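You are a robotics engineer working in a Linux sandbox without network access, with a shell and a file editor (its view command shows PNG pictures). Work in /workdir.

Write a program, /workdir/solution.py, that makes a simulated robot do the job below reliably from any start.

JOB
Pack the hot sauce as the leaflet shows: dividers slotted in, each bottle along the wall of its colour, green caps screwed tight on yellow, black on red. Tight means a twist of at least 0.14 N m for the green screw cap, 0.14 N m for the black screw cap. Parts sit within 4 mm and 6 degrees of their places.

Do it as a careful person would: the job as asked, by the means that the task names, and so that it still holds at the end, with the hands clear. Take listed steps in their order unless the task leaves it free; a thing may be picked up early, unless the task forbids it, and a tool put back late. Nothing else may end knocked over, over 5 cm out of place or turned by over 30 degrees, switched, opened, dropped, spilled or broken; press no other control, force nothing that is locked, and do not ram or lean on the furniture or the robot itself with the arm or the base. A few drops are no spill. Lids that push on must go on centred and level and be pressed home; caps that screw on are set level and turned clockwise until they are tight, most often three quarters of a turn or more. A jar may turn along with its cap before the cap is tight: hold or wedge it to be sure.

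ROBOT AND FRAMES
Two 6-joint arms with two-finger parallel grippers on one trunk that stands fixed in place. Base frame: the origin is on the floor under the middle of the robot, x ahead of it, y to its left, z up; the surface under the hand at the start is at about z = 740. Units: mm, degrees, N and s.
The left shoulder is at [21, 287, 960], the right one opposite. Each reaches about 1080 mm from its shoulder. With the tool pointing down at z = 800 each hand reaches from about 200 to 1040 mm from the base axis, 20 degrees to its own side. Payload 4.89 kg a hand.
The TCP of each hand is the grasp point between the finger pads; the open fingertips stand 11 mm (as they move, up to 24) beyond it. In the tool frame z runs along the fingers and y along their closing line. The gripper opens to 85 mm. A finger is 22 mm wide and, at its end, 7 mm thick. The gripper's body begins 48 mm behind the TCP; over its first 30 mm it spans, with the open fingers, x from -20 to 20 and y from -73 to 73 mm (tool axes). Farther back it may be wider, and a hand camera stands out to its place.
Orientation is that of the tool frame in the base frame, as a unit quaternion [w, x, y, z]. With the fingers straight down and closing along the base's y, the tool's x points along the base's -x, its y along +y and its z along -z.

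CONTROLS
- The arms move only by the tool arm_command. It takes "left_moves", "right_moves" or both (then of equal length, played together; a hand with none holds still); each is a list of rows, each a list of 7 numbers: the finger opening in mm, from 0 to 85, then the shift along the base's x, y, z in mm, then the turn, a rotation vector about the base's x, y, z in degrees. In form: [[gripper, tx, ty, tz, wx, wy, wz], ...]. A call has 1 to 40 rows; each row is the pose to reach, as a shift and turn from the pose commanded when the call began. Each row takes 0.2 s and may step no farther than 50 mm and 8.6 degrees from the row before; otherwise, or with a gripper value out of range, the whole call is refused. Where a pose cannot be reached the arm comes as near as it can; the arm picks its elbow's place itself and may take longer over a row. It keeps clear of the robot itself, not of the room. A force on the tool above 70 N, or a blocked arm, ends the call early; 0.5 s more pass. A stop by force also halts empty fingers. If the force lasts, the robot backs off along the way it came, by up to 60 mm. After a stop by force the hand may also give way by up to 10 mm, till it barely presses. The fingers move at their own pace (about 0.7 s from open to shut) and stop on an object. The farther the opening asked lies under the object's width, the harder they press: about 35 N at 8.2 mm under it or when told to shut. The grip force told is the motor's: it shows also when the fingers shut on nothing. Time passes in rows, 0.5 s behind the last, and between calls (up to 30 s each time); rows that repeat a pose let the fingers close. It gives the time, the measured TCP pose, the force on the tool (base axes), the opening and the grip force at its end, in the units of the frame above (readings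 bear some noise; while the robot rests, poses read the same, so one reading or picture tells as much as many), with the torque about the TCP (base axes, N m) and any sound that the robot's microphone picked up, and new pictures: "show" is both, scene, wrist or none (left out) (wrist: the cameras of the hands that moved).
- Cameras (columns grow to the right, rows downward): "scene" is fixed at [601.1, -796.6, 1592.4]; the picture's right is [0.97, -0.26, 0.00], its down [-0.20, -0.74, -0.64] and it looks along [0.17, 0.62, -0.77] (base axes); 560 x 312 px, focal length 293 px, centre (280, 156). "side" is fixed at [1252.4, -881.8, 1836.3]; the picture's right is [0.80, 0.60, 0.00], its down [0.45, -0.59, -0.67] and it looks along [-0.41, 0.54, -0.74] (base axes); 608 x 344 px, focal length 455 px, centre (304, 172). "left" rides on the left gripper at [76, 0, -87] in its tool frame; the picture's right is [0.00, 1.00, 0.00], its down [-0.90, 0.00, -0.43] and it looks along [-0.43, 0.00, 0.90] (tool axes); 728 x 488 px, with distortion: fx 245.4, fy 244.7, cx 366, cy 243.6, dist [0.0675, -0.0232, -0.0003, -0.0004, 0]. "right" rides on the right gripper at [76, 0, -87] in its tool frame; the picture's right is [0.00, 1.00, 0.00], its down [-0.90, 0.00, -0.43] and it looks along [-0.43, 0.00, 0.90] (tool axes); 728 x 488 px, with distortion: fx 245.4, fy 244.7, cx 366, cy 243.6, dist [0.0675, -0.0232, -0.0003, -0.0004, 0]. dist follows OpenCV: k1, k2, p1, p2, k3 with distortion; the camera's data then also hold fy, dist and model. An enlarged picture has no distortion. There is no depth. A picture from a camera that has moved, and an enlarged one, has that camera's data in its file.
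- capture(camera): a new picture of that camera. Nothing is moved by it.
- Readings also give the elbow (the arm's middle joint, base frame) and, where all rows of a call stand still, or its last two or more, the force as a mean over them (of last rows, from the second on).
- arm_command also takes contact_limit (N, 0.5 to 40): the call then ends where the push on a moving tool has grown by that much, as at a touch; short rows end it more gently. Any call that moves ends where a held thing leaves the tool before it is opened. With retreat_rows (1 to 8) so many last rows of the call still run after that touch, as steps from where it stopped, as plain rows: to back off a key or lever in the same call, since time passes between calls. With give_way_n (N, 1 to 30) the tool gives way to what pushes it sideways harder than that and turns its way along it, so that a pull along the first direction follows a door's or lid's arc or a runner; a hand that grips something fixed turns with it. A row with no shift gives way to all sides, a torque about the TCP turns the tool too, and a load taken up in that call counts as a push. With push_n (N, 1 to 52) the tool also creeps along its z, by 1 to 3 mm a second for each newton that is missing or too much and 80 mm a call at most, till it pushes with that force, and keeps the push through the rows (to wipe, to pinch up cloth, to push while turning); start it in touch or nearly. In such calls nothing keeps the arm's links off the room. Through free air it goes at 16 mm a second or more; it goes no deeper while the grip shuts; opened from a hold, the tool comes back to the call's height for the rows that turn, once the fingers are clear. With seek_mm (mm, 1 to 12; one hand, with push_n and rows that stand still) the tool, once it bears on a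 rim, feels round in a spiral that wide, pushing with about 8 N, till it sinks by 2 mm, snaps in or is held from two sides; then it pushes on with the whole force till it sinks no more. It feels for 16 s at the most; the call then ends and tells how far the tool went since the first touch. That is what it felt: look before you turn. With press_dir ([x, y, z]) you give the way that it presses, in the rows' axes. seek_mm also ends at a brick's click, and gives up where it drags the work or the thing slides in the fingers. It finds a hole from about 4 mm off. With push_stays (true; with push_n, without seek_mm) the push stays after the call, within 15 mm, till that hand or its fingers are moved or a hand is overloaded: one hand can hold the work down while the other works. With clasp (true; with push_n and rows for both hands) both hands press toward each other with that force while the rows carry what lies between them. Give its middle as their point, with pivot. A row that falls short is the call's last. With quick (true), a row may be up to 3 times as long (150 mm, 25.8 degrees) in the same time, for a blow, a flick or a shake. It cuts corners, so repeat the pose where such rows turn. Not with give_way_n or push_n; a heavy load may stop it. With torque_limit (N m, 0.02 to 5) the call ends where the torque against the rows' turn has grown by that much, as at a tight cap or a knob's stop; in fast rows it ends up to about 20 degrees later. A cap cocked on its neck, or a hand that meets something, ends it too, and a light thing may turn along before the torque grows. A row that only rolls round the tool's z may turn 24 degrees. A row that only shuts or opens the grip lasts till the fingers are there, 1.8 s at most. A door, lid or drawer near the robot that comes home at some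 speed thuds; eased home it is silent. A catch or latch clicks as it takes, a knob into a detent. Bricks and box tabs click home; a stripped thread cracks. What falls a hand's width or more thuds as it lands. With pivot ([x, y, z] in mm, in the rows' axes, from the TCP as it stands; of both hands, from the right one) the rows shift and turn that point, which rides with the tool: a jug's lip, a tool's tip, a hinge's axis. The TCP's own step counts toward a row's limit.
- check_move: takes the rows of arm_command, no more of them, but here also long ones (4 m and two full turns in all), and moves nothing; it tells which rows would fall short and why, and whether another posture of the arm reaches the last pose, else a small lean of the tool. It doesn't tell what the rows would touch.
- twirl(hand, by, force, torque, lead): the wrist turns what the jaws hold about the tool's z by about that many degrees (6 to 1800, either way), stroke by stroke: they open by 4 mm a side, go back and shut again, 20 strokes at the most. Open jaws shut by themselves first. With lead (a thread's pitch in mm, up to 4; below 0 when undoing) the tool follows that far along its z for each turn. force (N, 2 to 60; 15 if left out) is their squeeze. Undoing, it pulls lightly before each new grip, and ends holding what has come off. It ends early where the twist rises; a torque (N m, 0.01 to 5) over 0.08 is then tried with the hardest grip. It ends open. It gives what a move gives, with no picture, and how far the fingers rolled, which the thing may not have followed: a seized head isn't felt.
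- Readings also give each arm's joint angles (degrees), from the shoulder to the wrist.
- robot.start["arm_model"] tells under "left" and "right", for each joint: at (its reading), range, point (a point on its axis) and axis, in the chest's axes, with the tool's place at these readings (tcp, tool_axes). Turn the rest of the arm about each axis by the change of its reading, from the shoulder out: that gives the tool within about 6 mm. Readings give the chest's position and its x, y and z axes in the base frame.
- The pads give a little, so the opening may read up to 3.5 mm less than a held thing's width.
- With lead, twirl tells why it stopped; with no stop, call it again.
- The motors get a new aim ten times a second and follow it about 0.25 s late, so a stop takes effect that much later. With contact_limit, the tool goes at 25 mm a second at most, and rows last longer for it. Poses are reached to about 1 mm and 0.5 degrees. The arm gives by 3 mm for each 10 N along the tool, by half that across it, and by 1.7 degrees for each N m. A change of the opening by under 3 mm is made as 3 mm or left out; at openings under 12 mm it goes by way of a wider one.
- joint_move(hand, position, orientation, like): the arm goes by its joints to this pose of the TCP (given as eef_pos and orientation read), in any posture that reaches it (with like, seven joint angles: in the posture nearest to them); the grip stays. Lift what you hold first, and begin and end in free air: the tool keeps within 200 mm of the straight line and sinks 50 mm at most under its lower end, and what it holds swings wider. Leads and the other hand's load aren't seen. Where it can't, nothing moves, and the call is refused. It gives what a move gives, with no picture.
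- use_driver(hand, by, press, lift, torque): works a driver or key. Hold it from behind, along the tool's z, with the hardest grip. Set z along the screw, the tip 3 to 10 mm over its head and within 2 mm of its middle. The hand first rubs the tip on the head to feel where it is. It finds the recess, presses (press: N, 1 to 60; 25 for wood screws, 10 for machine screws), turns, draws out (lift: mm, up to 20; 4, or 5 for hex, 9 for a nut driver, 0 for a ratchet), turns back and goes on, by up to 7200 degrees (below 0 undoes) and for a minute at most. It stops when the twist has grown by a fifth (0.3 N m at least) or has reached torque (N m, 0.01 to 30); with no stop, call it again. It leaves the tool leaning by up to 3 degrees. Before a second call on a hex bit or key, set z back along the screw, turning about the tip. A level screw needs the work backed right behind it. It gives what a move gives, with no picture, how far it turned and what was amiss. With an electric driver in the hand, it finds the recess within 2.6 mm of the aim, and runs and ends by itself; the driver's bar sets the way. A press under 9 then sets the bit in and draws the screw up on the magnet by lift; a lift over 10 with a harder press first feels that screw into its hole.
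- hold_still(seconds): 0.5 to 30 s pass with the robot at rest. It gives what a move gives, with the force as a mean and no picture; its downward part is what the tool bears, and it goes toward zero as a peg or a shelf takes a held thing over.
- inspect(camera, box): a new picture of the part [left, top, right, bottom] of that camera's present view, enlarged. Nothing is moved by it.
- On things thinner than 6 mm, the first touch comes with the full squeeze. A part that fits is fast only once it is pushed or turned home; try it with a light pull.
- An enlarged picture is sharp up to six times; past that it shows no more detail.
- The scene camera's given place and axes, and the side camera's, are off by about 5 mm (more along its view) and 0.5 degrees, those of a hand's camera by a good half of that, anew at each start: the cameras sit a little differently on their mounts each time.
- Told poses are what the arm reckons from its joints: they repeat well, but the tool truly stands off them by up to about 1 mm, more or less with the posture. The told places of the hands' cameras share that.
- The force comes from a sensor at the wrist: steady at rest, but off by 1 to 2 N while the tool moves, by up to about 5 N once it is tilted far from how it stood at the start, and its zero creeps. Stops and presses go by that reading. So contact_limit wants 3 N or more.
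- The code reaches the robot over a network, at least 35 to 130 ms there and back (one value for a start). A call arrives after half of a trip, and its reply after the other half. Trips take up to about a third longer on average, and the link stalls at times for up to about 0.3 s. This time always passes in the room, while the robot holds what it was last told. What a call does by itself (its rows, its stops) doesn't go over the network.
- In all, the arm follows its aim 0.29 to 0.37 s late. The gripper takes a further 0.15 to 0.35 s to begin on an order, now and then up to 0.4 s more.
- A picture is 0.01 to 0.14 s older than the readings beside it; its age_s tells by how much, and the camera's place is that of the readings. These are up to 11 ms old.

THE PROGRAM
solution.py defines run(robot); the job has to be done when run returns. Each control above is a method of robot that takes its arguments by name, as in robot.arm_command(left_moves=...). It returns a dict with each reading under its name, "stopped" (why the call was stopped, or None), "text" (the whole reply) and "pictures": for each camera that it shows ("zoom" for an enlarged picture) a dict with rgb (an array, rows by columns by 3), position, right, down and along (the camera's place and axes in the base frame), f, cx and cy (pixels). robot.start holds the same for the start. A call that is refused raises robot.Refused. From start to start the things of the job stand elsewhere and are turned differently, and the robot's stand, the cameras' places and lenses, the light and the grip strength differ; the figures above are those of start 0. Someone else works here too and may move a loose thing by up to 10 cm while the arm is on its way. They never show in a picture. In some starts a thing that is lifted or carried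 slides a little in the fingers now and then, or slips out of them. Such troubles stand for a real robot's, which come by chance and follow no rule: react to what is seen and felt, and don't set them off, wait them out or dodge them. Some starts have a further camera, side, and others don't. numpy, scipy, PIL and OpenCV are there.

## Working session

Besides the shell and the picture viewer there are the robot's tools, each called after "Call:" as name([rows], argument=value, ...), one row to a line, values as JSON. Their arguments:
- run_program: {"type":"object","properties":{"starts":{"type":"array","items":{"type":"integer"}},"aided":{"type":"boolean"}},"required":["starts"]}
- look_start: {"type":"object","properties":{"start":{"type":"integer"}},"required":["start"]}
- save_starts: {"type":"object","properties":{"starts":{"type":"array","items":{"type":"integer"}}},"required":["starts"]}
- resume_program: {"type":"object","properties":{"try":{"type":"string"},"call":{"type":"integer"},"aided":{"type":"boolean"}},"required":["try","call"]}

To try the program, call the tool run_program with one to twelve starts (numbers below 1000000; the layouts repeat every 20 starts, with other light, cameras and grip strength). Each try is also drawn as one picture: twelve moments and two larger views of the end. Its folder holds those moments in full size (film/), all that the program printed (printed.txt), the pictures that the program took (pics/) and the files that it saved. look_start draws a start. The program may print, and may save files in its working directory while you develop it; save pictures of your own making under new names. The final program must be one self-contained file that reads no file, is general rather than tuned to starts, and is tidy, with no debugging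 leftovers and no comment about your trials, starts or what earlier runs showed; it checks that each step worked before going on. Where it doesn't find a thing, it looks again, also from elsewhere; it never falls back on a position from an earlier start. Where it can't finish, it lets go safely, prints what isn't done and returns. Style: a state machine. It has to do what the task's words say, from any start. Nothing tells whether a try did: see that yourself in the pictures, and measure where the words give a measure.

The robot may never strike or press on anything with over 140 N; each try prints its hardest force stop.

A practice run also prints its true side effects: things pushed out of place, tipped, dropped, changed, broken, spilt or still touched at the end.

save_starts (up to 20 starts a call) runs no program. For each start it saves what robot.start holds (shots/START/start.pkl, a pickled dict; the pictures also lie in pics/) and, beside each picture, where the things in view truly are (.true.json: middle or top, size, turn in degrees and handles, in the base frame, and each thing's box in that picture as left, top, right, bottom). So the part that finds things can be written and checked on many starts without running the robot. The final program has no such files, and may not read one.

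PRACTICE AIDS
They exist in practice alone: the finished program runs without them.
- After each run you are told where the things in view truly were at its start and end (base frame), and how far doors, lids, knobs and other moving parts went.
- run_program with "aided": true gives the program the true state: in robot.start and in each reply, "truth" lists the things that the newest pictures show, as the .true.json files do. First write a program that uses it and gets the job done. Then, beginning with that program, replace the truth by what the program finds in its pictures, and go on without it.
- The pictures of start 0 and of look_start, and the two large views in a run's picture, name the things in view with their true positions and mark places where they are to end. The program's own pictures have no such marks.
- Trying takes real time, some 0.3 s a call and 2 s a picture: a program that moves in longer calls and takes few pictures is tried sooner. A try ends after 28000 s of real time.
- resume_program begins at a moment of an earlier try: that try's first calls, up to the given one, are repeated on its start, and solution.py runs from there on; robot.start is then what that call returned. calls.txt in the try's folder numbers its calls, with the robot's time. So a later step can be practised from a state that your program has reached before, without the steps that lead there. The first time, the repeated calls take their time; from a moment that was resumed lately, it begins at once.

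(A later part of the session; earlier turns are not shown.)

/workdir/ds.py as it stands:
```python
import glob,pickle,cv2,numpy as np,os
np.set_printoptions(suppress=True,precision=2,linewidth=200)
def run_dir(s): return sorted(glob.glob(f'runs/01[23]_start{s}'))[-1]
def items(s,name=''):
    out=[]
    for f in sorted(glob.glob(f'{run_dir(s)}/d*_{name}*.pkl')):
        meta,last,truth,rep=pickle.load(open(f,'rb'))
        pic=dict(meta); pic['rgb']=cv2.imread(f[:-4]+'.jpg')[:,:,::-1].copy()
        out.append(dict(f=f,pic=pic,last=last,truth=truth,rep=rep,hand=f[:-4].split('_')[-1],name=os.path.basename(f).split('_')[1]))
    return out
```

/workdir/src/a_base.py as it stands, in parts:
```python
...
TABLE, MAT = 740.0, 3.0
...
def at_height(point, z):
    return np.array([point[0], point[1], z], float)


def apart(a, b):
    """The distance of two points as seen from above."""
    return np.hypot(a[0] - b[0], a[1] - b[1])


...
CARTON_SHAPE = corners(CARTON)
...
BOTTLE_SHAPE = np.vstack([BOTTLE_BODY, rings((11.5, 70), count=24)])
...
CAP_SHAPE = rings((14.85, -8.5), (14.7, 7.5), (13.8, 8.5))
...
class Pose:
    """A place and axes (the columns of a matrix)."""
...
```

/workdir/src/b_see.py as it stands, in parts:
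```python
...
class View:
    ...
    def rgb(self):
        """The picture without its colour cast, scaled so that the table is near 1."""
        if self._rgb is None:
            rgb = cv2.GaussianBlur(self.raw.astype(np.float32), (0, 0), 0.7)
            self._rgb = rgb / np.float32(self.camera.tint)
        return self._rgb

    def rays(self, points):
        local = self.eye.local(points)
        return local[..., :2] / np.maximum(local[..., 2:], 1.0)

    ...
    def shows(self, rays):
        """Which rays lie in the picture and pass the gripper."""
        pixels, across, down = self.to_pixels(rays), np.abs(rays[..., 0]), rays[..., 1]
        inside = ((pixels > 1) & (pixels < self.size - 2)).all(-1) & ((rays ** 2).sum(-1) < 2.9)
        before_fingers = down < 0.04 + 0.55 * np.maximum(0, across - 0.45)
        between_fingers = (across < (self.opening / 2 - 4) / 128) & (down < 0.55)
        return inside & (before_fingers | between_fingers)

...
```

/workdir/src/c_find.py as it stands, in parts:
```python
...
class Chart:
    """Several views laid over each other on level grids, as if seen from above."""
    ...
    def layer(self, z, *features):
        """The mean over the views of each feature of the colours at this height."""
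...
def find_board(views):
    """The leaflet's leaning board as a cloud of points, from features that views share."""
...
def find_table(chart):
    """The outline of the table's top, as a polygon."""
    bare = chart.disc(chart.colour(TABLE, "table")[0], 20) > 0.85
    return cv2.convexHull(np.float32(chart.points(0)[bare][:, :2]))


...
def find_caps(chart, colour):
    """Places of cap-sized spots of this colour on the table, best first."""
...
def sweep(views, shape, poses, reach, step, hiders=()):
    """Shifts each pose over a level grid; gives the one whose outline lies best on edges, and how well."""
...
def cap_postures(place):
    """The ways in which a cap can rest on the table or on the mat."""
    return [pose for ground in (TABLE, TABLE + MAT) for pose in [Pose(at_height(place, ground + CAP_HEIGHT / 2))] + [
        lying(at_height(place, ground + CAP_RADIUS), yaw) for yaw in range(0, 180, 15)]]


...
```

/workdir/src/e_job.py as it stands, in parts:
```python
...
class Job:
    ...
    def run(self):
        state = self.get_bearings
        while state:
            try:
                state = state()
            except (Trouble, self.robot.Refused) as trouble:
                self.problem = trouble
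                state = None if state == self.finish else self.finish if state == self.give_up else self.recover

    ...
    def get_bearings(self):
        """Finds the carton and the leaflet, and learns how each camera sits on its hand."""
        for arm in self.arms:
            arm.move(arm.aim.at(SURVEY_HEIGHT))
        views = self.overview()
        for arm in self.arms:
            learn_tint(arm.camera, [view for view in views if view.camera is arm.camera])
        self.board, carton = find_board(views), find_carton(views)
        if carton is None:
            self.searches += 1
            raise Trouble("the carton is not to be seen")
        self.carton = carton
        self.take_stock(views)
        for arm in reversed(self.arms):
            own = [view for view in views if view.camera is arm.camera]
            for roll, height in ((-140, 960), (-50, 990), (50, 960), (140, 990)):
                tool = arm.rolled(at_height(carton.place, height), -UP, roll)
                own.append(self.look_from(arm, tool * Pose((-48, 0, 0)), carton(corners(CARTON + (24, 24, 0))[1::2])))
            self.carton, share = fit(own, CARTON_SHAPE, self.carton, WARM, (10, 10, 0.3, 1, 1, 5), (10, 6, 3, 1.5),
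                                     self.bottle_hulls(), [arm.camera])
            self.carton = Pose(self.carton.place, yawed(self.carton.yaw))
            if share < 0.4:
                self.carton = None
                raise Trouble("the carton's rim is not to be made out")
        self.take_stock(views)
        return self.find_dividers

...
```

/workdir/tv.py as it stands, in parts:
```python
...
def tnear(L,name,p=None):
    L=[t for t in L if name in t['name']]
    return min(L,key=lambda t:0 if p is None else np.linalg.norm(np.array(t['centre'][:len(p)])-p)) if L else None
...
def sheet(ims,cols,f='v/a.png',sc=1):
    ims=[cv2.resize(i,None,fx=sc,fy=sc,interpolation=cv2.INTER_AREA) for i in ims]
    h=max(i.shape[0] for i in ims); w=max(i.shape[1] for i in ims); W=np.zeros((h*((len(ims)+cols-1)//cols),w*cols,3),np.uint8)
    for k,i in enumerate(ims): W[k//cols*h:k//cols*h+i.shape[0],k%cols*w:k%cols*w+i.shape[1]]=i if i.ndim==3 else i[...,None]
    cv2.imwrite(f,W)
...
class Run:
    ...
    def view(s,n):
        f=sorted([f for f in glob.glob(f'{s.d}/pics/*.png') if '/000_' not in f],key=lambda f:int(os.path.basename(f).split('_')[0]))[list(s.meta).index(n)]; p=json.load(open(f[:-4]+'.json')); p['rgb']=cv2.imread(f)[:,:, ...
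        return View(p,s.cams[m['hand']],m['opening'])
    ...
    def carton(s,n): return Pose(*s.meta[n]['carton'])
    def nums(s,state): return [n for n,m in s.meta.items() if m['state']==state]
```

```bash
cd /workdir && cat > t27.py <<'E'
from tv import *
ims=[]
for name in sys.argv[1:]:
    R=Run(name); ns=R.nums('survey')[-8:] or R.nums('get_bearings')[:8]; V=[R.view(n) for n in ns]; C=R.carton(R.nums('find_dividers')[0] if ns[0]<10 else ns[0])
    T=list({tuple(t['centre']):t for n in ns for t in R.meta[n]['truth']}.values())
    B=find_board([R.view(n) for n in R.nums('get_bearings')[:8]])
    hid=[C(CARTON_SHAPE),B]+[Pose(t['centre'])(BOTTLE_SHAPE) for t in T if 'bottle' in t['name'] and t['tilt']<10]
    ch=Chart(V,hiders=hid); tab=find_table(ch); o=[]; t0=time.time()
    sh=ch.layer(TABLE+9,lambda rgb:np.log(rgb.max(-1)+0.03)+3)[0]; im=cv2.cvtColor(np.uint8(np.clip(sh*70,0,255)),cv2.COLOR_GRAY2BGR)
    for sc,p in find_caps(ch,'black'):
            if cv2.pointPolygonTest(tab,(float(p[0]),float(p[1])),True)<-15: continue
            t=tnear(T,'black',at_height(p,750)); d=apart(p,t['centre']); q,sh=sweep([v for v in V if v.shows(v.rays(p[None]))[0]],CAP_SHAPE,cap_postures(p)[::2]+cap_postures(p)[13:14],8,2,hid)
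            o.append(f"{sc:.2f}/{sh:.2f}"+(f"[t{t['tilt']}:{q.tilt:.0f} z{t['centre'][2]:.0f} d{apart(q.place,t['centre']):.0f}]" if d<25 else ''))
            px=(int((p[1]-ch.ys[0])/2.5),int((p[0]-ch.xs[0])/2.5)); cv2.circle(im,px,10,(0,255,0) if d<25 else (0,0,255)); cv2.putText(im,str(len(o)),(px[0]+10,px[1]),0,0.4,(255,0,0))
    print(name,' '.join(o[:10]),'%.1fs'%(time.time()-t0)); ims.append(im)
sheet(ims[:4],2)
E
python3 t27.py 024_start0 024_start14 024_start19 022_start11
```

```text
024_start0 0.92/0.85[t180:0 z748 d1] 0.81/0.86[t90:90 z755 d2] 0.60/0.48 0.59/0.48 0.58/0.43 0.56/0.35 0.53/0.48 0.52/0.34 0.50/0.28 1.4s
024_start14 0.90/0.87[t180:0 z748 d1] 0.81/0.84[t90:90 z755 d2] 0.61/0.52 0.56/0.45 0.43/0.57[t0:0 z751 d2] 0.38/0.44 0.37/0.27 1.4s
024_start19 0.89/0.82[t180:0 z748 d1] 0.86/0.83[t0:0 z748 d1] 0.50/0.43 0.45/0.64 0.44/0.55[t90:90 z758 d2] 0.42/0.45 0.39/0.47 0.34/0.51 0.32/0.38 0.31/0.37 1.7s
022_start11 0.53/0.46 0.8s
```

View /workdir/v/a.png

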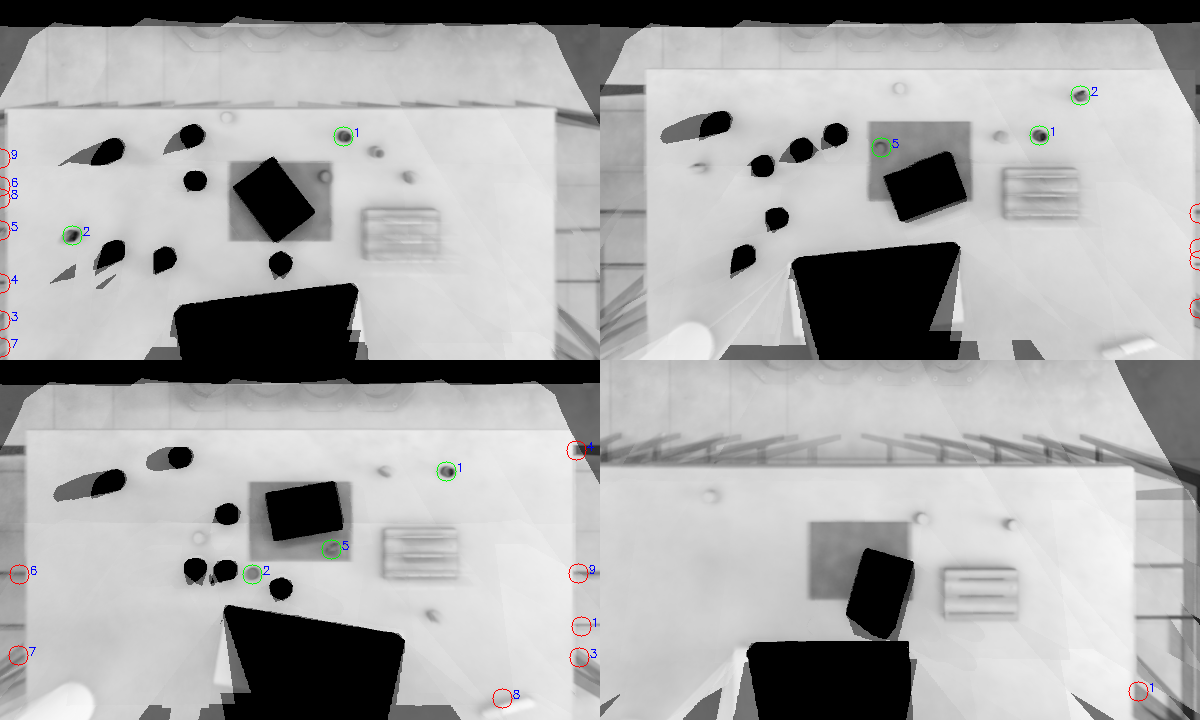

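```bash
cd /workdir && wc -l src/*.py && cat src/a_base.py src/b_see.py
```

```text
  130 src/a_base.py
  188 src/b_see.py
  279 src/c_find.py
  245 src/d_move.py
  576 src/e_job.py
 1418 total
"""Packs the hot sauce: dividers into the carton, bottles into the cells, caps screwed tight.

Lengths are in mm, angles in degrees, forces in N, all in the robot's base frame.
"""
from contextlib import suppress
from functools import cache
from itertools import product
from operator import itemgetter

import cv2
import numpy as np
from scipy import ndimage
from scipy.spatial.distance import cdist
from scipy.spatial.transform import Rotation

HANDS = ("left", "right")
UP = np.array([0.0, 0.0, 1.0])
DOWN = np.diag([-1.0, 1.0, -1.0])
TABLE, MAT = 740.0, 3.0
FINGERTIP = 24.0

CARTON = np.array([166.0, 115.0, 68.0])
CARTON_FLOOR = 4.0
CELL = 51.0
RACK = np.array([178.0, 130.0, 18.0])
DIVIDER_LENGTH = {"long": 158.0, "short": 107.0}
DIVIDER_HEIGHT, DIVIDER_THICKNESS = 64.0, 3.0
BOTTLE_HEIGHT, BOTTLE_RADIUS = 140.0, 22.5
CAP_HEIGHT, CAP_RADIUS = 17.0, 15.0
CAP_FOR = {"red": "black", "yellow": "green"}


def turn(vector):
    """The rotation matrix of a rotation vector."""
    return Rotation.from_rotvec(vector, degrees=True).as_matrix()


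def turn_vector(matrix):
    return Rotation.from_matrix(matrix).as_rotvec(degrees=True)


def yawed(angle):
    return turn(UP * angle)


def heading(vector):
    return np.degrees(np.arctan2(vector[1], vector[0]))


def wrap(angle, period=360.0):
    return (angle + period / 2) % period - period / 2


def unit(vector):
    return vector / max(np.linalg.norm(vector), 1e-9)


def angle_between(a, b):
    return np.degrees(np.arccos(np.clip(unit(a) @ unit(b), -1, 1)))


def at_height(point, z):
    return np.array([point[0], point[1], z], float)


def apart(a, b):
    """The distance of two points as seen from above."""
    return np.hypot(a[0] - b[0], a[1] - b[1])


def lattice(xs, ys, zs):
    return np.stack(np.meshgrid(xs, ys, zs, indexing="ij"), -1).reshape(-1, 3).astype(float)


def corners(size):
    return lattice(*[(-s / 2, s / 2) for s in size])


def rings(*radius_and_height, count=36):
    a = np.linspace(0, 2 * np.pi, count, endpoint=False)
    return np.vstack([np.c_[r * np.cos(a), r * np.sin(a), np.full(count, z)]
                      for r, z in radius_and_height])


# Convex shapes about each thing's middle.
CARTON_SHAPE = corners(CARTON)
BOTTLE_BODY = rings((22.5, -70), (22.5, 15), (19.5, 33), (13, 48), count=24)
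BOTTLE_SHAPE = np.vstack([BOTTLE_BODY, rings((11.5, 70), count=24)])
FOIL_SHAPE = rings((8.27, 70.0))
CAP_SHAPE = rings((14.85, -8.5), (14.7, 7.5), (13.8, 8.5))
DIVIDER_SHAPE = {size: corners((length, DIVIDER_THICKNESS, DIVIDER_HEIGHT))
                 for size, length in DIVIDER_LENGTH.items()}


class Pose:
    """A place and axes (the columns of a matrix)."""

    def __init__(self, place, axes=np.eye(3)):
        self.place, self.axes = np.array(place, float), np.array(axes, float)

    def __call__(self, points):
        return np.asarray(points, float) @ self.axes.T + self.place

    def __mul__(self, other):
        return Pose(self(other.place), self.axes @ other.axes)

    def inverse(self):
        return Pose(-self.place @ self.axes, self.axes.T)

    def local(self, points):
        return (np.asarray(points, float) - self.place) @ self.axes

    def moved(self, shift, rotation=(0, 0, 0)):
        return Pose(self.place + shift, turn(rotation) @ self.axes)

    def at(self, z):
        return Pose(at_height(self.place, z), self.axes)

    @property
    def yaw(self):
        return heading(self.axes[:, 0])

    @property
    def tilt(self):
        return angle_between(self.axes[:, 2], UP)


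def lying(place, yaw):
    """The pose of a thing on its side, with its top toward this heading."""
    return Pose(place, yawed(yaw) @ turn((0, 90, 0)))


# ---------------------------------------------------------------- pictures

WARM, COOL = np.array([1.0, 0.0, -1.0]), np.array([-1.0, 0.0, 1.0])
GREEN, DARK, PALE = np.array([-1.0, 1.0, 0.0]), np.full(3, -0.5), np.array([1.5, 0.0, -0.75])


class Camera:
    """What is learnt about a hand's camera: its colour cast and how it sits on its mount."""

    def __init__(self):
        self.tint = np.ones(3)
        self.mount = np.zeros(6)


class View:
    """A picture of a hand's camera."""

    def __init__(self, picture, camera, opening):
        self.camera, self.opening = camera, opening
        self.raw = np.asarray(picture["rgb"])[..., :3]
        axes = np.stack([picture[k] for k in ("right", "down", "along")], 1)
        self.told = Pose(picture["position"], Rotation.from_matrix(axes).as_matrix())
        self.focal = np.array([picture["f"], picture.get("fy", picture["f"])], float)
        self.centre = np.array([picture["cx"], picture["cy"]], float)
        self.radial = np.array(picture.get("dist", (0, 0))[:2], float)
        self.size = np.array(self.raw.shape[1::-1])
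        self._rgb = None

    @property
    def eye(self):
        return self.told * Pose(self.camera.mount[:3], turn(self.camera.mount[3:]))

    @property
    def rgb(self):
        """The picture without its colour cast, scaled so that the table is near 1."""
        if self._rgb is None:
            rgb = cv2.GaussianBlur(self.raw.astype(np.float32), (0, 0), 0.7)
            self._rgb = rgb / np.float32(self.camera.tint)
        return self._rgb

    def rays(self, points):
        local = self.eye.local(points)
        return local[..., :2] / np.maximum(local[..., 2:], 1.0)

    def to_pixels(self, rays):
        square = np.minimum((rays ** 2).sum(-1, keepdims=True), 2.9)
        bend = 1 + square * (self.radial[0] + square * self.radial[1])
        return rays * bend * self.focal + self.centre

    def pixels(self, points):
        return self.to_pixels(self.rays(points))

    def shows(self, rays):
        """Which rays lie in the picture and pass the gripper."""
        pixels, across, down = self.to_pixels(rays), np.abs(rays[..., 0]), rays[..., 1]
        inside = ((pixels > 1) & (pixels < self.size - 2)).all(-1) & ((rays ** 2).sum(-1) < 2.9)
        before_fingers = down < 0.04 + 0.55 * np.maximum(0, across - 0.45)
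        between_fingers = (across < (self.opening / 2 - 4) / 128) & (down < 0.55)
        return inside & (before_fingers | between_fingers)

    def sample(self, image, pixels):
        pixels = np.float32(pixels)
        return cv2.remap(image, pixels[..., 0], pixels[..., 1], cv2.INTER_LINEAR,
                         borderMode=cv2.BORDER_REPLICATE)

    def colours(self, points):
        """The colours at points of the room, and which of the points are in sight."""
        rays = self.rays(points)
        shape = rays.shape[:-1]
        pixels = self.to_pixels(rays).reshape(shape[0], -1, 2)
        return self.sample(self.rgb, pixels).reshape(*shape, 3), self.shows(rays)

    def beside(self, solids):
        """A picture that is 0 where one of the convex solids shows, else 1."""
        free = np.ones(self.raw.shape[:2], np.uint8)
        for solid in solids:
            pixels = np.clip(self.pixels(solid), -3000, 3000)
            cv2.fillConvexPoly(free, cv2.convexHull(np.int32(np.round(pixels))), 0)
        return np.float32(cv2.erode(free, np.ones((5, 5), np.uint8)))


def has_colour(rgb, colour):
    r, g, b = rgb[..., 0], rgb[..., 1], rgb[..., 2]
    if colour == "red":
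        return (r > 0.3) & (g < 0.5 * r) & (b < 0.5 * r)
    if colour == "yellow":
        return (r > 0.4) & (g > 0.55 * r) & (g < 0.95 * r) & (b < 0.33 * r)
    if colour == "green":
        return (g > 0.2) & (g > 1.35 * r) & (g > 1.2 * b)
    if colour == "tan":
        return (r > 0.4) & (g > 0.6 * r) & (g < 0.95 * r) & (b > 0.33 * r) & (b < 0.8 * r)
    if colour == "cream":
        return (r > 0.6) & (g > 0.85 * r) & (b > 0.5 * r) & (b < 0.88 * r)
    brightest = rgb.max(-1)
    if colour == "table":
        return (rgb.min(-1) > 0.84 * brightest) & (brightest > 0.5)
    return rgb.min(-1) > 0.75 * brightest - 0.03


def silhouette(view, shape, pose):
    """Points along the outline that a convex shape has in a view, and its direction there, in the shape's frame."""
    order = cv2.convexHull(np.float32(view.rays(pose(shape))), returnPoints=False)[:, 0]
    spacing = max(np.ptp(shape, axis=0).max() / 40, 1.5)
    own, along = [], []
    for a, b in zip(shape[order], shape[np.roll(order, -1)]):
        length = np.linalg.norm(b - a)
        count = max(round(length / spacing), 3 if length > 2.9 else 1)
        own += [a + (b - a) * (k + 1) / (count + 1) for k in range(count)]
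        along += [unit(b - a)] * count
    return np.array(own), np.array(along)


class Outline:
    """Where a view shows the edge of a convex shape, searched near where it is expected."""

    def __init__(self, view, free, shape, pose, cue, reach):
        own, along = silhouette(view, shape, pose)
        rays = view.rays(pose(own))
        keep = view.shows(rays) & (view.sample(free, view.to_pixels(rays)[None])[0] > 0.5)
        self.view, self.own, self.share = view, own[keep], keep.mean()
        if not keep.any():
            return
        pixels = view.pixels(pose(self.own))
        tangent = view.pixels(pose(self.own + 0.5 * along[keep])) - pixels
        tangent /= np.linalg.norm(tangent, axis=1, keepdims=True) + 1e-9
        self.normal = np.c_[tangent[:, 1], -tangent[:, 0]]
        self.scale = view.eye.local(pose(self.own))[:, 2] / view.focal[0]
        half = int(np.clip(reach / np.median(self.scale), 2, 60)) + 2
        steps = np.arange(-half, half + 1)
        line = pixels[:, None] + steps[:, None] * self.normal[:, None]
        level = sum(view.sample(view.rgb, line + k * tangent[:, None]) for k in (-1, 0, 1)) @ cue / 3
        fall = level[:, :-2] - level[:, 2:]
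        steep = ndimage.gaussian_filter1d(np.tanh(2 * level) if cue is WARM else level, 1.2, 1, 1)
        nearness = 1 - 0.4 * (steps[1:-1] / half) ** 2
        best = np.clip((-steep[:, 1:-1] * nearness).argmax(1), 1, fall.shape[1] - 2)
        window = np.clip(best[:, None] + np.arange(-2, 3), 0, fall.shape[1] - 1)
        weight = np.maximum(np.take_along_axis(fall, window, 1), 0) ** 2 + 1e-9
        offset = (steps[1:-1][window] * weight).sum(1) / weight.sum(1)
        self.found = pixels + offset[:, None] * self.normal
        self.clear = np.sqrt(weight.max(1)) > 0.04

    def misses(self, pose):
        """How far each edge point lies from the shape's outline at this pose."""
        gap = self.view.pixels(pose(self.own)) - self.found
        return (gap * self.normal).sum(1) * self.scale * self.clear


def fit(views, shape, pose, cue, freedom, reaches, hiders=(), cameras=()):
    """Moves a convex shape until its outline lies on the edges in the views.

    freedom is how far the pose may be off in its three shifts and turns; the mounts of the
    given cameras are fitted along with it. Gives the pose and the share of outline that agrees.
    """
    spread = np.concatenate([freedom] + [[3, 3, 3, 0.4, 0.4, 0.4]] * len(cameras))
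    free = np.flatnonzero(spread)
    change = np.concatenate([np.zeros(6)] + [camera.mount for camera in cameras])

    def apply(values):
        change[free] = values * spread[free]
        for k, camera in enumerate(cameras, 1):
            camera.mount = change[6 * k:6 * k + 6].copy()
        return pose.moved(change[:3], change[3:6])

    def misses(values):
        trial = apply(values)
        return np.concatenate([outline.misses(trial) for outline in outlines])

    values, identity = change[free] / spread[free], np.eye(len(free))
    masks = [view.beside(hiders) for view in views]
    for reach in reaches:
        outlines = [Outline(*pair, shape, apply(values), cue, reach) for pair in zip(views, masks)]
        outlines = [outline for outline in outlines if len(outline.own) >= 6]
        if not outlines:
            return pose, 0.0
        noise = np.concatenate([0.3 + o.scale for o in outlines])
        base = misses(values)
        slopes = np.stack([misses(values + 0.01 * row) - base for row in identity], 1) / 0.01
        step = np.zeros(len(free))
        for tolerance in np.geomspace(reach, max(reach / 8, 0.4), 8):
            weight = 1 / (1 + ((base + slopes @ step) / tolerance) ** 2) ** 2 / noise ** 2 / 4
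            weighted = slopes.T * weight
            step = -np.linalg.solve(weighted @ slopes + identity, weighted @ base + values)
        values = values + step
    result = apply(values)
    agree = np.concatenate([o.clear & (np.abs(o.misses(result)) < 0.4 + o.scale) for o in outlines])
    return result, agree.mean()
```

```bash
cd /workdir && cat src/c_find.py
```

```text
# ---------------------------------------------------------------- finding things

class Chart:
    """Several views laid over each other on level grids, as if seen from above."""

    def __init__(self, views, centre=(680, 0), half=(450, 750), step=2.5, hiders=()):
        self.views, self.step = views, step
        self.free = [view.beside(hiders) for view in views]
        self.xs, self.ys = (np.arange(c - h, c + h, step) for c, h in zip(centre, half))

    def points(self, z):
        return lattice(self.xs, self.ys, [z]).reshape(len(self.xs), len(self.ys), 3)

    def layer(self, z, *features):
        """The mean over the views of each feature of the colours at this height."""
        points = self.points(z)
        total, count = np.zeros((len(features), *points.shape[:2]), np.float32), 0
        for view, free in zip(self.views, self.free):
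            rays = view.rays(points)
            pixels = view.to_pixels(rays)
            rgb = view.sample(view.rgb, pixels)
            seen = view.shows(rays) & (view.sample(free, pixels) > 0.5)
            total += [feature(rgb) * seen for feature in features]
            count = count + seen
        self.count = count
        return total / np.maximum(count, min(2, len(self.views))).astype(np.float32)

    def colour(self, z, *colours):
        return self.layer(z, *[lambda rgb, c=c: has_colour(rgb, c) for c in colours])

    def mean(self, image, inside, extent):
        """Averages round each cell over the offsets (x, y) for which inside holds."""
        span = np.arange(-int(extent / self.step), int(extent / self.step) + 1) * self.step
        kernel = np.float32(inside(*np.meshgrid(span, span, indexing="ij")))
        return cv2.filter2D(np.float32(image), -1, kernel / kernel.sum())

    def disc(self, image, radius, inner=-1):
        return self.mean(image, lambda x, y: (np.hypot(x, y) <= radius) & (np.hypot(x, y) > inner), radius)

    def bar(self, image, yaw, length, width, along=0.0, across=0.0):
        c, s = np.cos(np.radians(yaw)), np.sin(np.radians(yaw))

        def inside(x, y):
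            edge = np.maximum(np.abs(c * x + s * y - along) - length / 2,
                              np.abs(c * y - s * x - across) - width / 2)
            return np.clip(0.5 - edge / self.step, 0, 1)

        return self.mean(image, inside, np.hypot(abs(along) + length / 2, abs(across) + width / 2) + 3)

    def peaks(self, score, least, spacing):
        """The best cells, as (score, place, index), no two nearer than spacing."""
        score, grid, found = score.copy(), self.points(0), []
        while score.max() > least and len(found) < 16:
            index = np.unravel_index(score.argmax(), score.shape)
            found.append((score[index], grid[index], index))
            score[np.linalg.norm(grid - grid[index], axis=-1) < spacing] = -np.inf
        return found


def learn_tint(camera, views):
    """Takes the table's grey, which is the commonest colour in sight, as the camera's white."""
    table = lattice(np.arange(480, 900, 8), np.arange(-620, 620, 8), [TABLE])
    rgb = np.vstack([view.sample(view.raw, view.pixels(table)[None])[0][view.shows(view.rays(table))]
                     for view in views]) + 1.0
    hues = np.log(rgb[:, [0, 2]] / rgb[:, [1]])
    alike = cdist(hues[::len(hues) // 300], hues) < 0.04
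    camera.tint = np.median(rgb[alike[alike.sum(1).argmax()]], 0)


def find_board(views):
    """The leaflet's leaning board as a cloud of points, from features that views share."""
    sift, features = cv2.SIFT_create(1200), []
    for view in views:
        keys, marks = sift.detectAndCompute(cv2.cvtColor(view.raw, cv2.COLOR_RGB2GRAY), None)
        if len(keys) < 10:
            continue
        pixels = np.array([key.pt for key in keys])
        rays = (pixels - view.centre) / view.focal
        for _ in range(10):
            rays += 0.8 * (pixels - view.to_pixels(rays)) / view.focal
        seen = view.shows(rays)
        rays = np.c_[rays, np.ones(len(rays))] @ view.eye.axes.T
        features.append((view.eye.place, (rays / np.linalg.norm(rays, axis=1)[:, None])[seen], marks[seen]))
    cloud = []
    for k, (eye_a, rays_a, marks_a) in enumerate(features):
        for eye_b, rays_b, marks_b in features[:k]:
            for pair in cv2.BFMatcher().knnMatch(marks_a, marks_b, 2):
                if len(pair) == 2 and pair[0].distance < 0.8 * pair[1].distance:
                    a, b = rays_a[pair[0].queryIdx], rays_b[pair[0].trainIdx]
                    depth, miss = np.linalg.lstsq(np.c_[a, -b], eye_b - eye_a, rcond=None)[:2]
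                    if a @ b < 0.97 and miss[0] < 16 and depth.min() > 100:
                        cloud.append(eye_a + a * depth[0])
    cloud = np.array([p for p in cloud if TABLE + 10 < p[2] < TABLE + 400]).reshape(-1, 3)
    board, chance = cloud[:0], np.random.default_rng(0)
    for _ in range(500 if len(cloud) > 3 else 0):
        a, b, c = cloud[chance.choice(len(cloud), 3, replace=False)]
        normal = unit(np.cross(b - a, c - a))
        near = cloud[np.abs((cloud - a) @ normal) < 4]
        if 0.1 < abs(normal[2]) < 0.8 and len(near) > len(board):
            board = near
    if len(board) < 40:
        return None
    normal = np.linalg.svd(board - board.mean(0), full_matrices=False)[2][2]
    level = unit(np.cross(UP, normal * np.sign(normal[2])))
    slope = np.cross(normal * np.sign(normal[2]), level)
    frame = Pose(board.mean(0), np.c_[level, slope, np.cross(level, slope)])
    low, high = np.percentile(frame.local(board), (1.5, 98.5), axis=0)
    foot = (TABLE - frame.place[2]) / slope[2]
    return frame(lattice(np.arange(low[0] - 40, high[0] + 40, 4), np.arange(foot - 3, high[1] + 45, 4), [0]))


def find_carton(views):
    """The carton's rough pose; its y axis points to the red wall."""
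    chart = Chart(views, step=4.0)
    red, yellow, tan = chart.colour(TABLE + CARTON[2], "red", "yellow", "tan")
    coloured, best = red + yellow + tan, (0.25, None)
    length, width = CARTON[:2]
    for yaw in range(0, 360, 5):
        walls = np.minimum(chart.bar(red, yaw, length, 6, 0, width / 2 - 4),
                           chart.bar(yellow, yaw, length, 6, 0, 4 - width / 2))
        ends = np.minimum(*[chart.bar(tan, yaw, 6, width - 20, k * (length / 2 - 4)) for k in (-1, 1)])
        beyond = sum(chart.bar(coloured, yaw, length, 6, 0, k * (width / 2 + 8)) for k in (-1, 1))
        score = 0.7 * walls + 0.3 * ends - 0.1 * beyond
        for value, place, _ in chart.peaks(score, best[0], np.inf):
            best = (value, Pose(at_height(place, TABLE + MAT + CARTON[2] / 2), yawed(yaw)))
    return best[1]


def find_table(chart):
    """The outline of the table's top, as a polygon."""
    bare = chart.disc(chart.colour(TABLE, "table")[0], 20) > 0.85
    return cv2.convexHull(np.float32(chart.points(0)[bare][:, :2]))


def find_racks(chart):
    """Poses of rack-sized tan oblongs, best first."""
    tan = chart.colour(TABLE + RACK[2], "tan")[0]
    length, width = RACK[:2] - 6
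    scores = np.array([2 * chart.bar(tan, yaw, length, width) - 1.4 * chart.bar(tan, yaw, length + 24, width + 24)
                       for yaw in range(0, 180, 5)])
    return [Pose(at_height(place, TABLE + RACK[2] / 2), yawed(5 * scores[:, index[0], index[1]].argmax()))
            for _, place, index in chart.peaks(scores.max(0), 0.55, 150)]


def find_standing_bottles(chart, colour):
    """Poses of bottles of this colour that stand on the table, best first."""
    foot, shoulder, neck, above = (chart.colour(TABLE + z, colour)[0] for z in (8, 95, 131, 175))
    score = (chart.disc(foot, 22) + chart.disc(shoulder, 21) + chart.disc(neck, 11)) / 3
    score += 0.15 - 0.2 * chart.disc(neck, 24, 16) - 0.2 * chart.disc(above, 12)
    return [Pose(at_height(place, TABLE + BOTTLE_HEIGHT / 2)) for _, place, _ in chart.peaks(score, 0.6, 45)]


def find_lying_bottles(chart, colour, ground):
    """Poses of bottles of this colour that lie at this height, told by foot, label, shoulder and neck."""
    z = ground + BOTTLE_RADIUS
    glass, label = chart.colour(z, colour, "cream")
    scores = np.array([np.min([chart.bar(glass, yaw, 18, 30, -55), chart.bar(glass, yaw, 36, 26, 22),
                               1.3 * chart.bar(label, yaw, 26, 30, -22)], 0) + chart.bar(glass, yaw, 20, 12, 54) / 4
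                       for yaw in range(0, 360, 10)])
    return [lying(at_height(place, z), 10 * scores[:, index[0], index[1]].argmax())
            for _, place, index in chart.peaks(scores.max(0), 0.65, 45)]


def find_caps(chart, colour):
    """Places of cap-sized spots of this colour on the table, best first."""
    z = TABLE + 10
    if colour == "green":
        spot, grey = chart.colour(z, "green", "grey")
    else:
        shade, grey = chart.layer(z, lambda rgb: np.log(rgb.max(-1) + 0.03), lambda rgb: has_colour(rgb, "grey"))
        shade[chart.count < 2] = shade.min()
        brush = cv2.getStructuringElement(cv2.MORPH_ELLIPSE, (int(24 / chart.step) * 2 + 1,) * 2)
        spot = np.tanh(cv2.morphologyEx(shade, cv2.MORPH_BLACKHAT, brush) / 0.5) * grey * (chart.count >= 2)
    score = (chart.disc(spot, 17) - chart.disc(spot, 34, 24)) * (chart.disc(grey, 45, 25) > 0.3)
    return [(value, at_height(place, z)) for value, place, _ in chart.peaks(score, 0.1, 30)]


def sweep(views, shape, poses, reach, step, hiders=()):
    """Shifts each pose over a level grid; gives the one whose outline lies best on edges, and how well."""
    span = np.arange(-reach, reach + step / 2, step)
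    shifts = lattice(span, span, [0])
    total, count = np.zeros((2, len(poses), len(shifts)))
    for view in views:
        scale = view.eye.local(poses[0].place)[2] / view.focal[0]
        level = np.log(view.rgb + 0.04) @ np.float32((0.5, 0, 0.5))
        level = cv2.GaussianBlur(level, (0, 0), max(0.4 * step / abs(scale), 0.3))
        free = view.beside(hiders)
        for k, pose in enumerate(poses):
            own, along = silhouette(view, shape, pose)
            normal = view.pixels(pose(own + along)) - view.pixels(pose(own))
            normal = normal[:, ::-1] * (1, -1) / (np.linalg.norm(normal, axis=1, keepdims=True) + 1e-9)
            normal *= max(0.7 * step / abs(scale), 1)
            rays = view.rays(pose(own) + shifts[:, None])
            pixels = view.to_pixels(rays)
            seen = view.shows(rays) * view.sample(free, pixels)
            contrast = np.abs(view.sample(level, pixels + normal) - view.sample(level, pixels - normal))
            total[k] += (contrast / (contrast + 0.12) * seen).mean(1)
            count[k] += seen.mean(1)
    score = total / np.maximum(count, min(len(views), 1.5))
    k, n = np.unravel_index(score.argmax(), score.shape)
    return poses[k].moved(shifts[n]), score[k, n]


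def cap_postures(place):
    """The ways in which a cap can rest on the table or on the mat."""
    return [pose for ground in (TABLE, TABLE + MAT) for pose in [Pose(at_height(place, ground + CAP_HEIGHT / 2))] + [
        lying(at_height(place, ground + CAP_RADIUS), yaw) for yaw in range(0, 180, 15)]]


def hollowness(views, pose):
    """How much darker than its rim the middle of a cap's +z end is, in the views that face it."""
    steps, weights = [0.0], [1e-3]
    for view in views:
        facing = unit(view.eye.place - pose.place) @ pose.axes[:, 2]
        (inner, seen), (rim, _) = (view.colours(pose(rings((radius, CAP_HEIGHT / 2)))) for radius in (9.5, 13.2))
        if facing > 0.2 and seen.mean() > 0.5:
            steps.append(np.median(np.log((rim.sum(1) + 0.02) / (inner.sum(1) + 0.02))[seen]))
            weights.append(facing ** 2)
    return np.average(steps, weights=weights)


def find_mouth(views, expected, radius, hiders=()):
    """The standing bottle whose foil-sealed mouth is nearest to where one is expected."""
    chart = Chart(views, expected.place, (radius + 14, radius + 14), 1.0, hiders)
    warm = chart.layer(expected.place[2] + BOTTLE_HEIGHT / 2, lambda rgb: np.tanh(3 * rgb @ WARM))[0]
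    lip = np.min([chart.bar(warm, yaw, 3, 8, 10) for yaw in range(0, 360, 60)], 0)
    score = 0.5 * (lip + chart.disc(warm, 11, 8.5)) - chart.disc(warm, 7)
    for _, place, _ in sorted(chart.peaks(score, 0.15, 15), key=lambda peak: apart(peak[1], expected.place)):
        start = Pose(at_height(place, expected.place[2]))
        pose, share = fit(views, FOIL_SHAPE, start, COOL, (4, 4, 1, 0, 0, 0), (2.5, 1.2), hiders)
        if share > 0.75:
            return pose
    return None


def paleness(rgb):
    """Highest on bright cut card, and zero on grey."""
    return (rgb @ PALE) * (rgb[..., 0] > 1.12 * rgb[..., 2]) * (rgb[..., 1] > 0.6 * rgb[..., 0])


def top_edge(size):
    return DIVIDER_SHAPE[size][1::2]


def find_standing_dividers(views, centre, hiders=()):
    """Upright dividers near a place, as (size, pose), by their pale top edges."""
    chart = Chart(views, centre, (170, 170), 1.5, hiders)
    candidates = []
    for top in TABLE + np.array([68.0, 64.0, 82.0]):
        pale = chart.layer(top, paleness)[0]
        best, best_yaw = np.zeros_like(pale), np.zeros_like(pale)
        for yaw in range(0, 180, 2):
            ridge = chart.bar(pale, yaw, 24, 2) - np.maximum(*[chart.bar(pale, yaw, 24, 2, 0, k) for k in (-4.5, 4.5)])
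            score = chart.bar(np.clip(ridge, 0, 0.5), yaw, 95, 1.5)
            best_yaw[score > best] = yaw
            best = np.maximum(best, score)
        for value, place, index in chart.peaks(best, 0.12, 25):
            candidates.append((value, Pose(at_height(place, top), yawed(best_yaw[index]))))
    found = []
    for _, line in sorted(candidates, key=lambda candidate: -candidate[0]):
        if any(abs(pose.local(line.place)[1]) < 18 and apart(pose.place, line.place) < 100 for _, pose in found):
            continue
        span = np.arange(-150.0, 151)
        level = []
        for view in views:
            rgb, seen = view.colours(line(lattice(span, (-4.5, 0, 4.5), [0]).reshape(-1, 3, 3)))
            level.append(np.where(seen, paleness(rgb), np.nan))
        level = np.ma.masked_invalid(level).mean(0).filled(0)
        ridge = level[:, 1] - np.maximum(level[:, 0], level[:, 2])
        ridge = np.clip(ridge / max(np.median(ridge[110:190]), 0.05), 0, 1) - 0.45
        sums = {size: np.convolve(ridge, np.ones(int(length)), "same") for size, length in DIVIDER_LENGTH.items()}
        size = max(sums, key=lambda name: sums[name].max())
        start = line * Pose([span[sums[size].argmax()], 0, -DIVIDER_HEIGHT / 2])
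        pose, share = fit(views, top_edge(size), start, PALE, (3, 3, 3, 0, 0, 2), (2.5, 1.5), hiders)
        if share > 0.6:
            found.append((size, pose))
    return found
```

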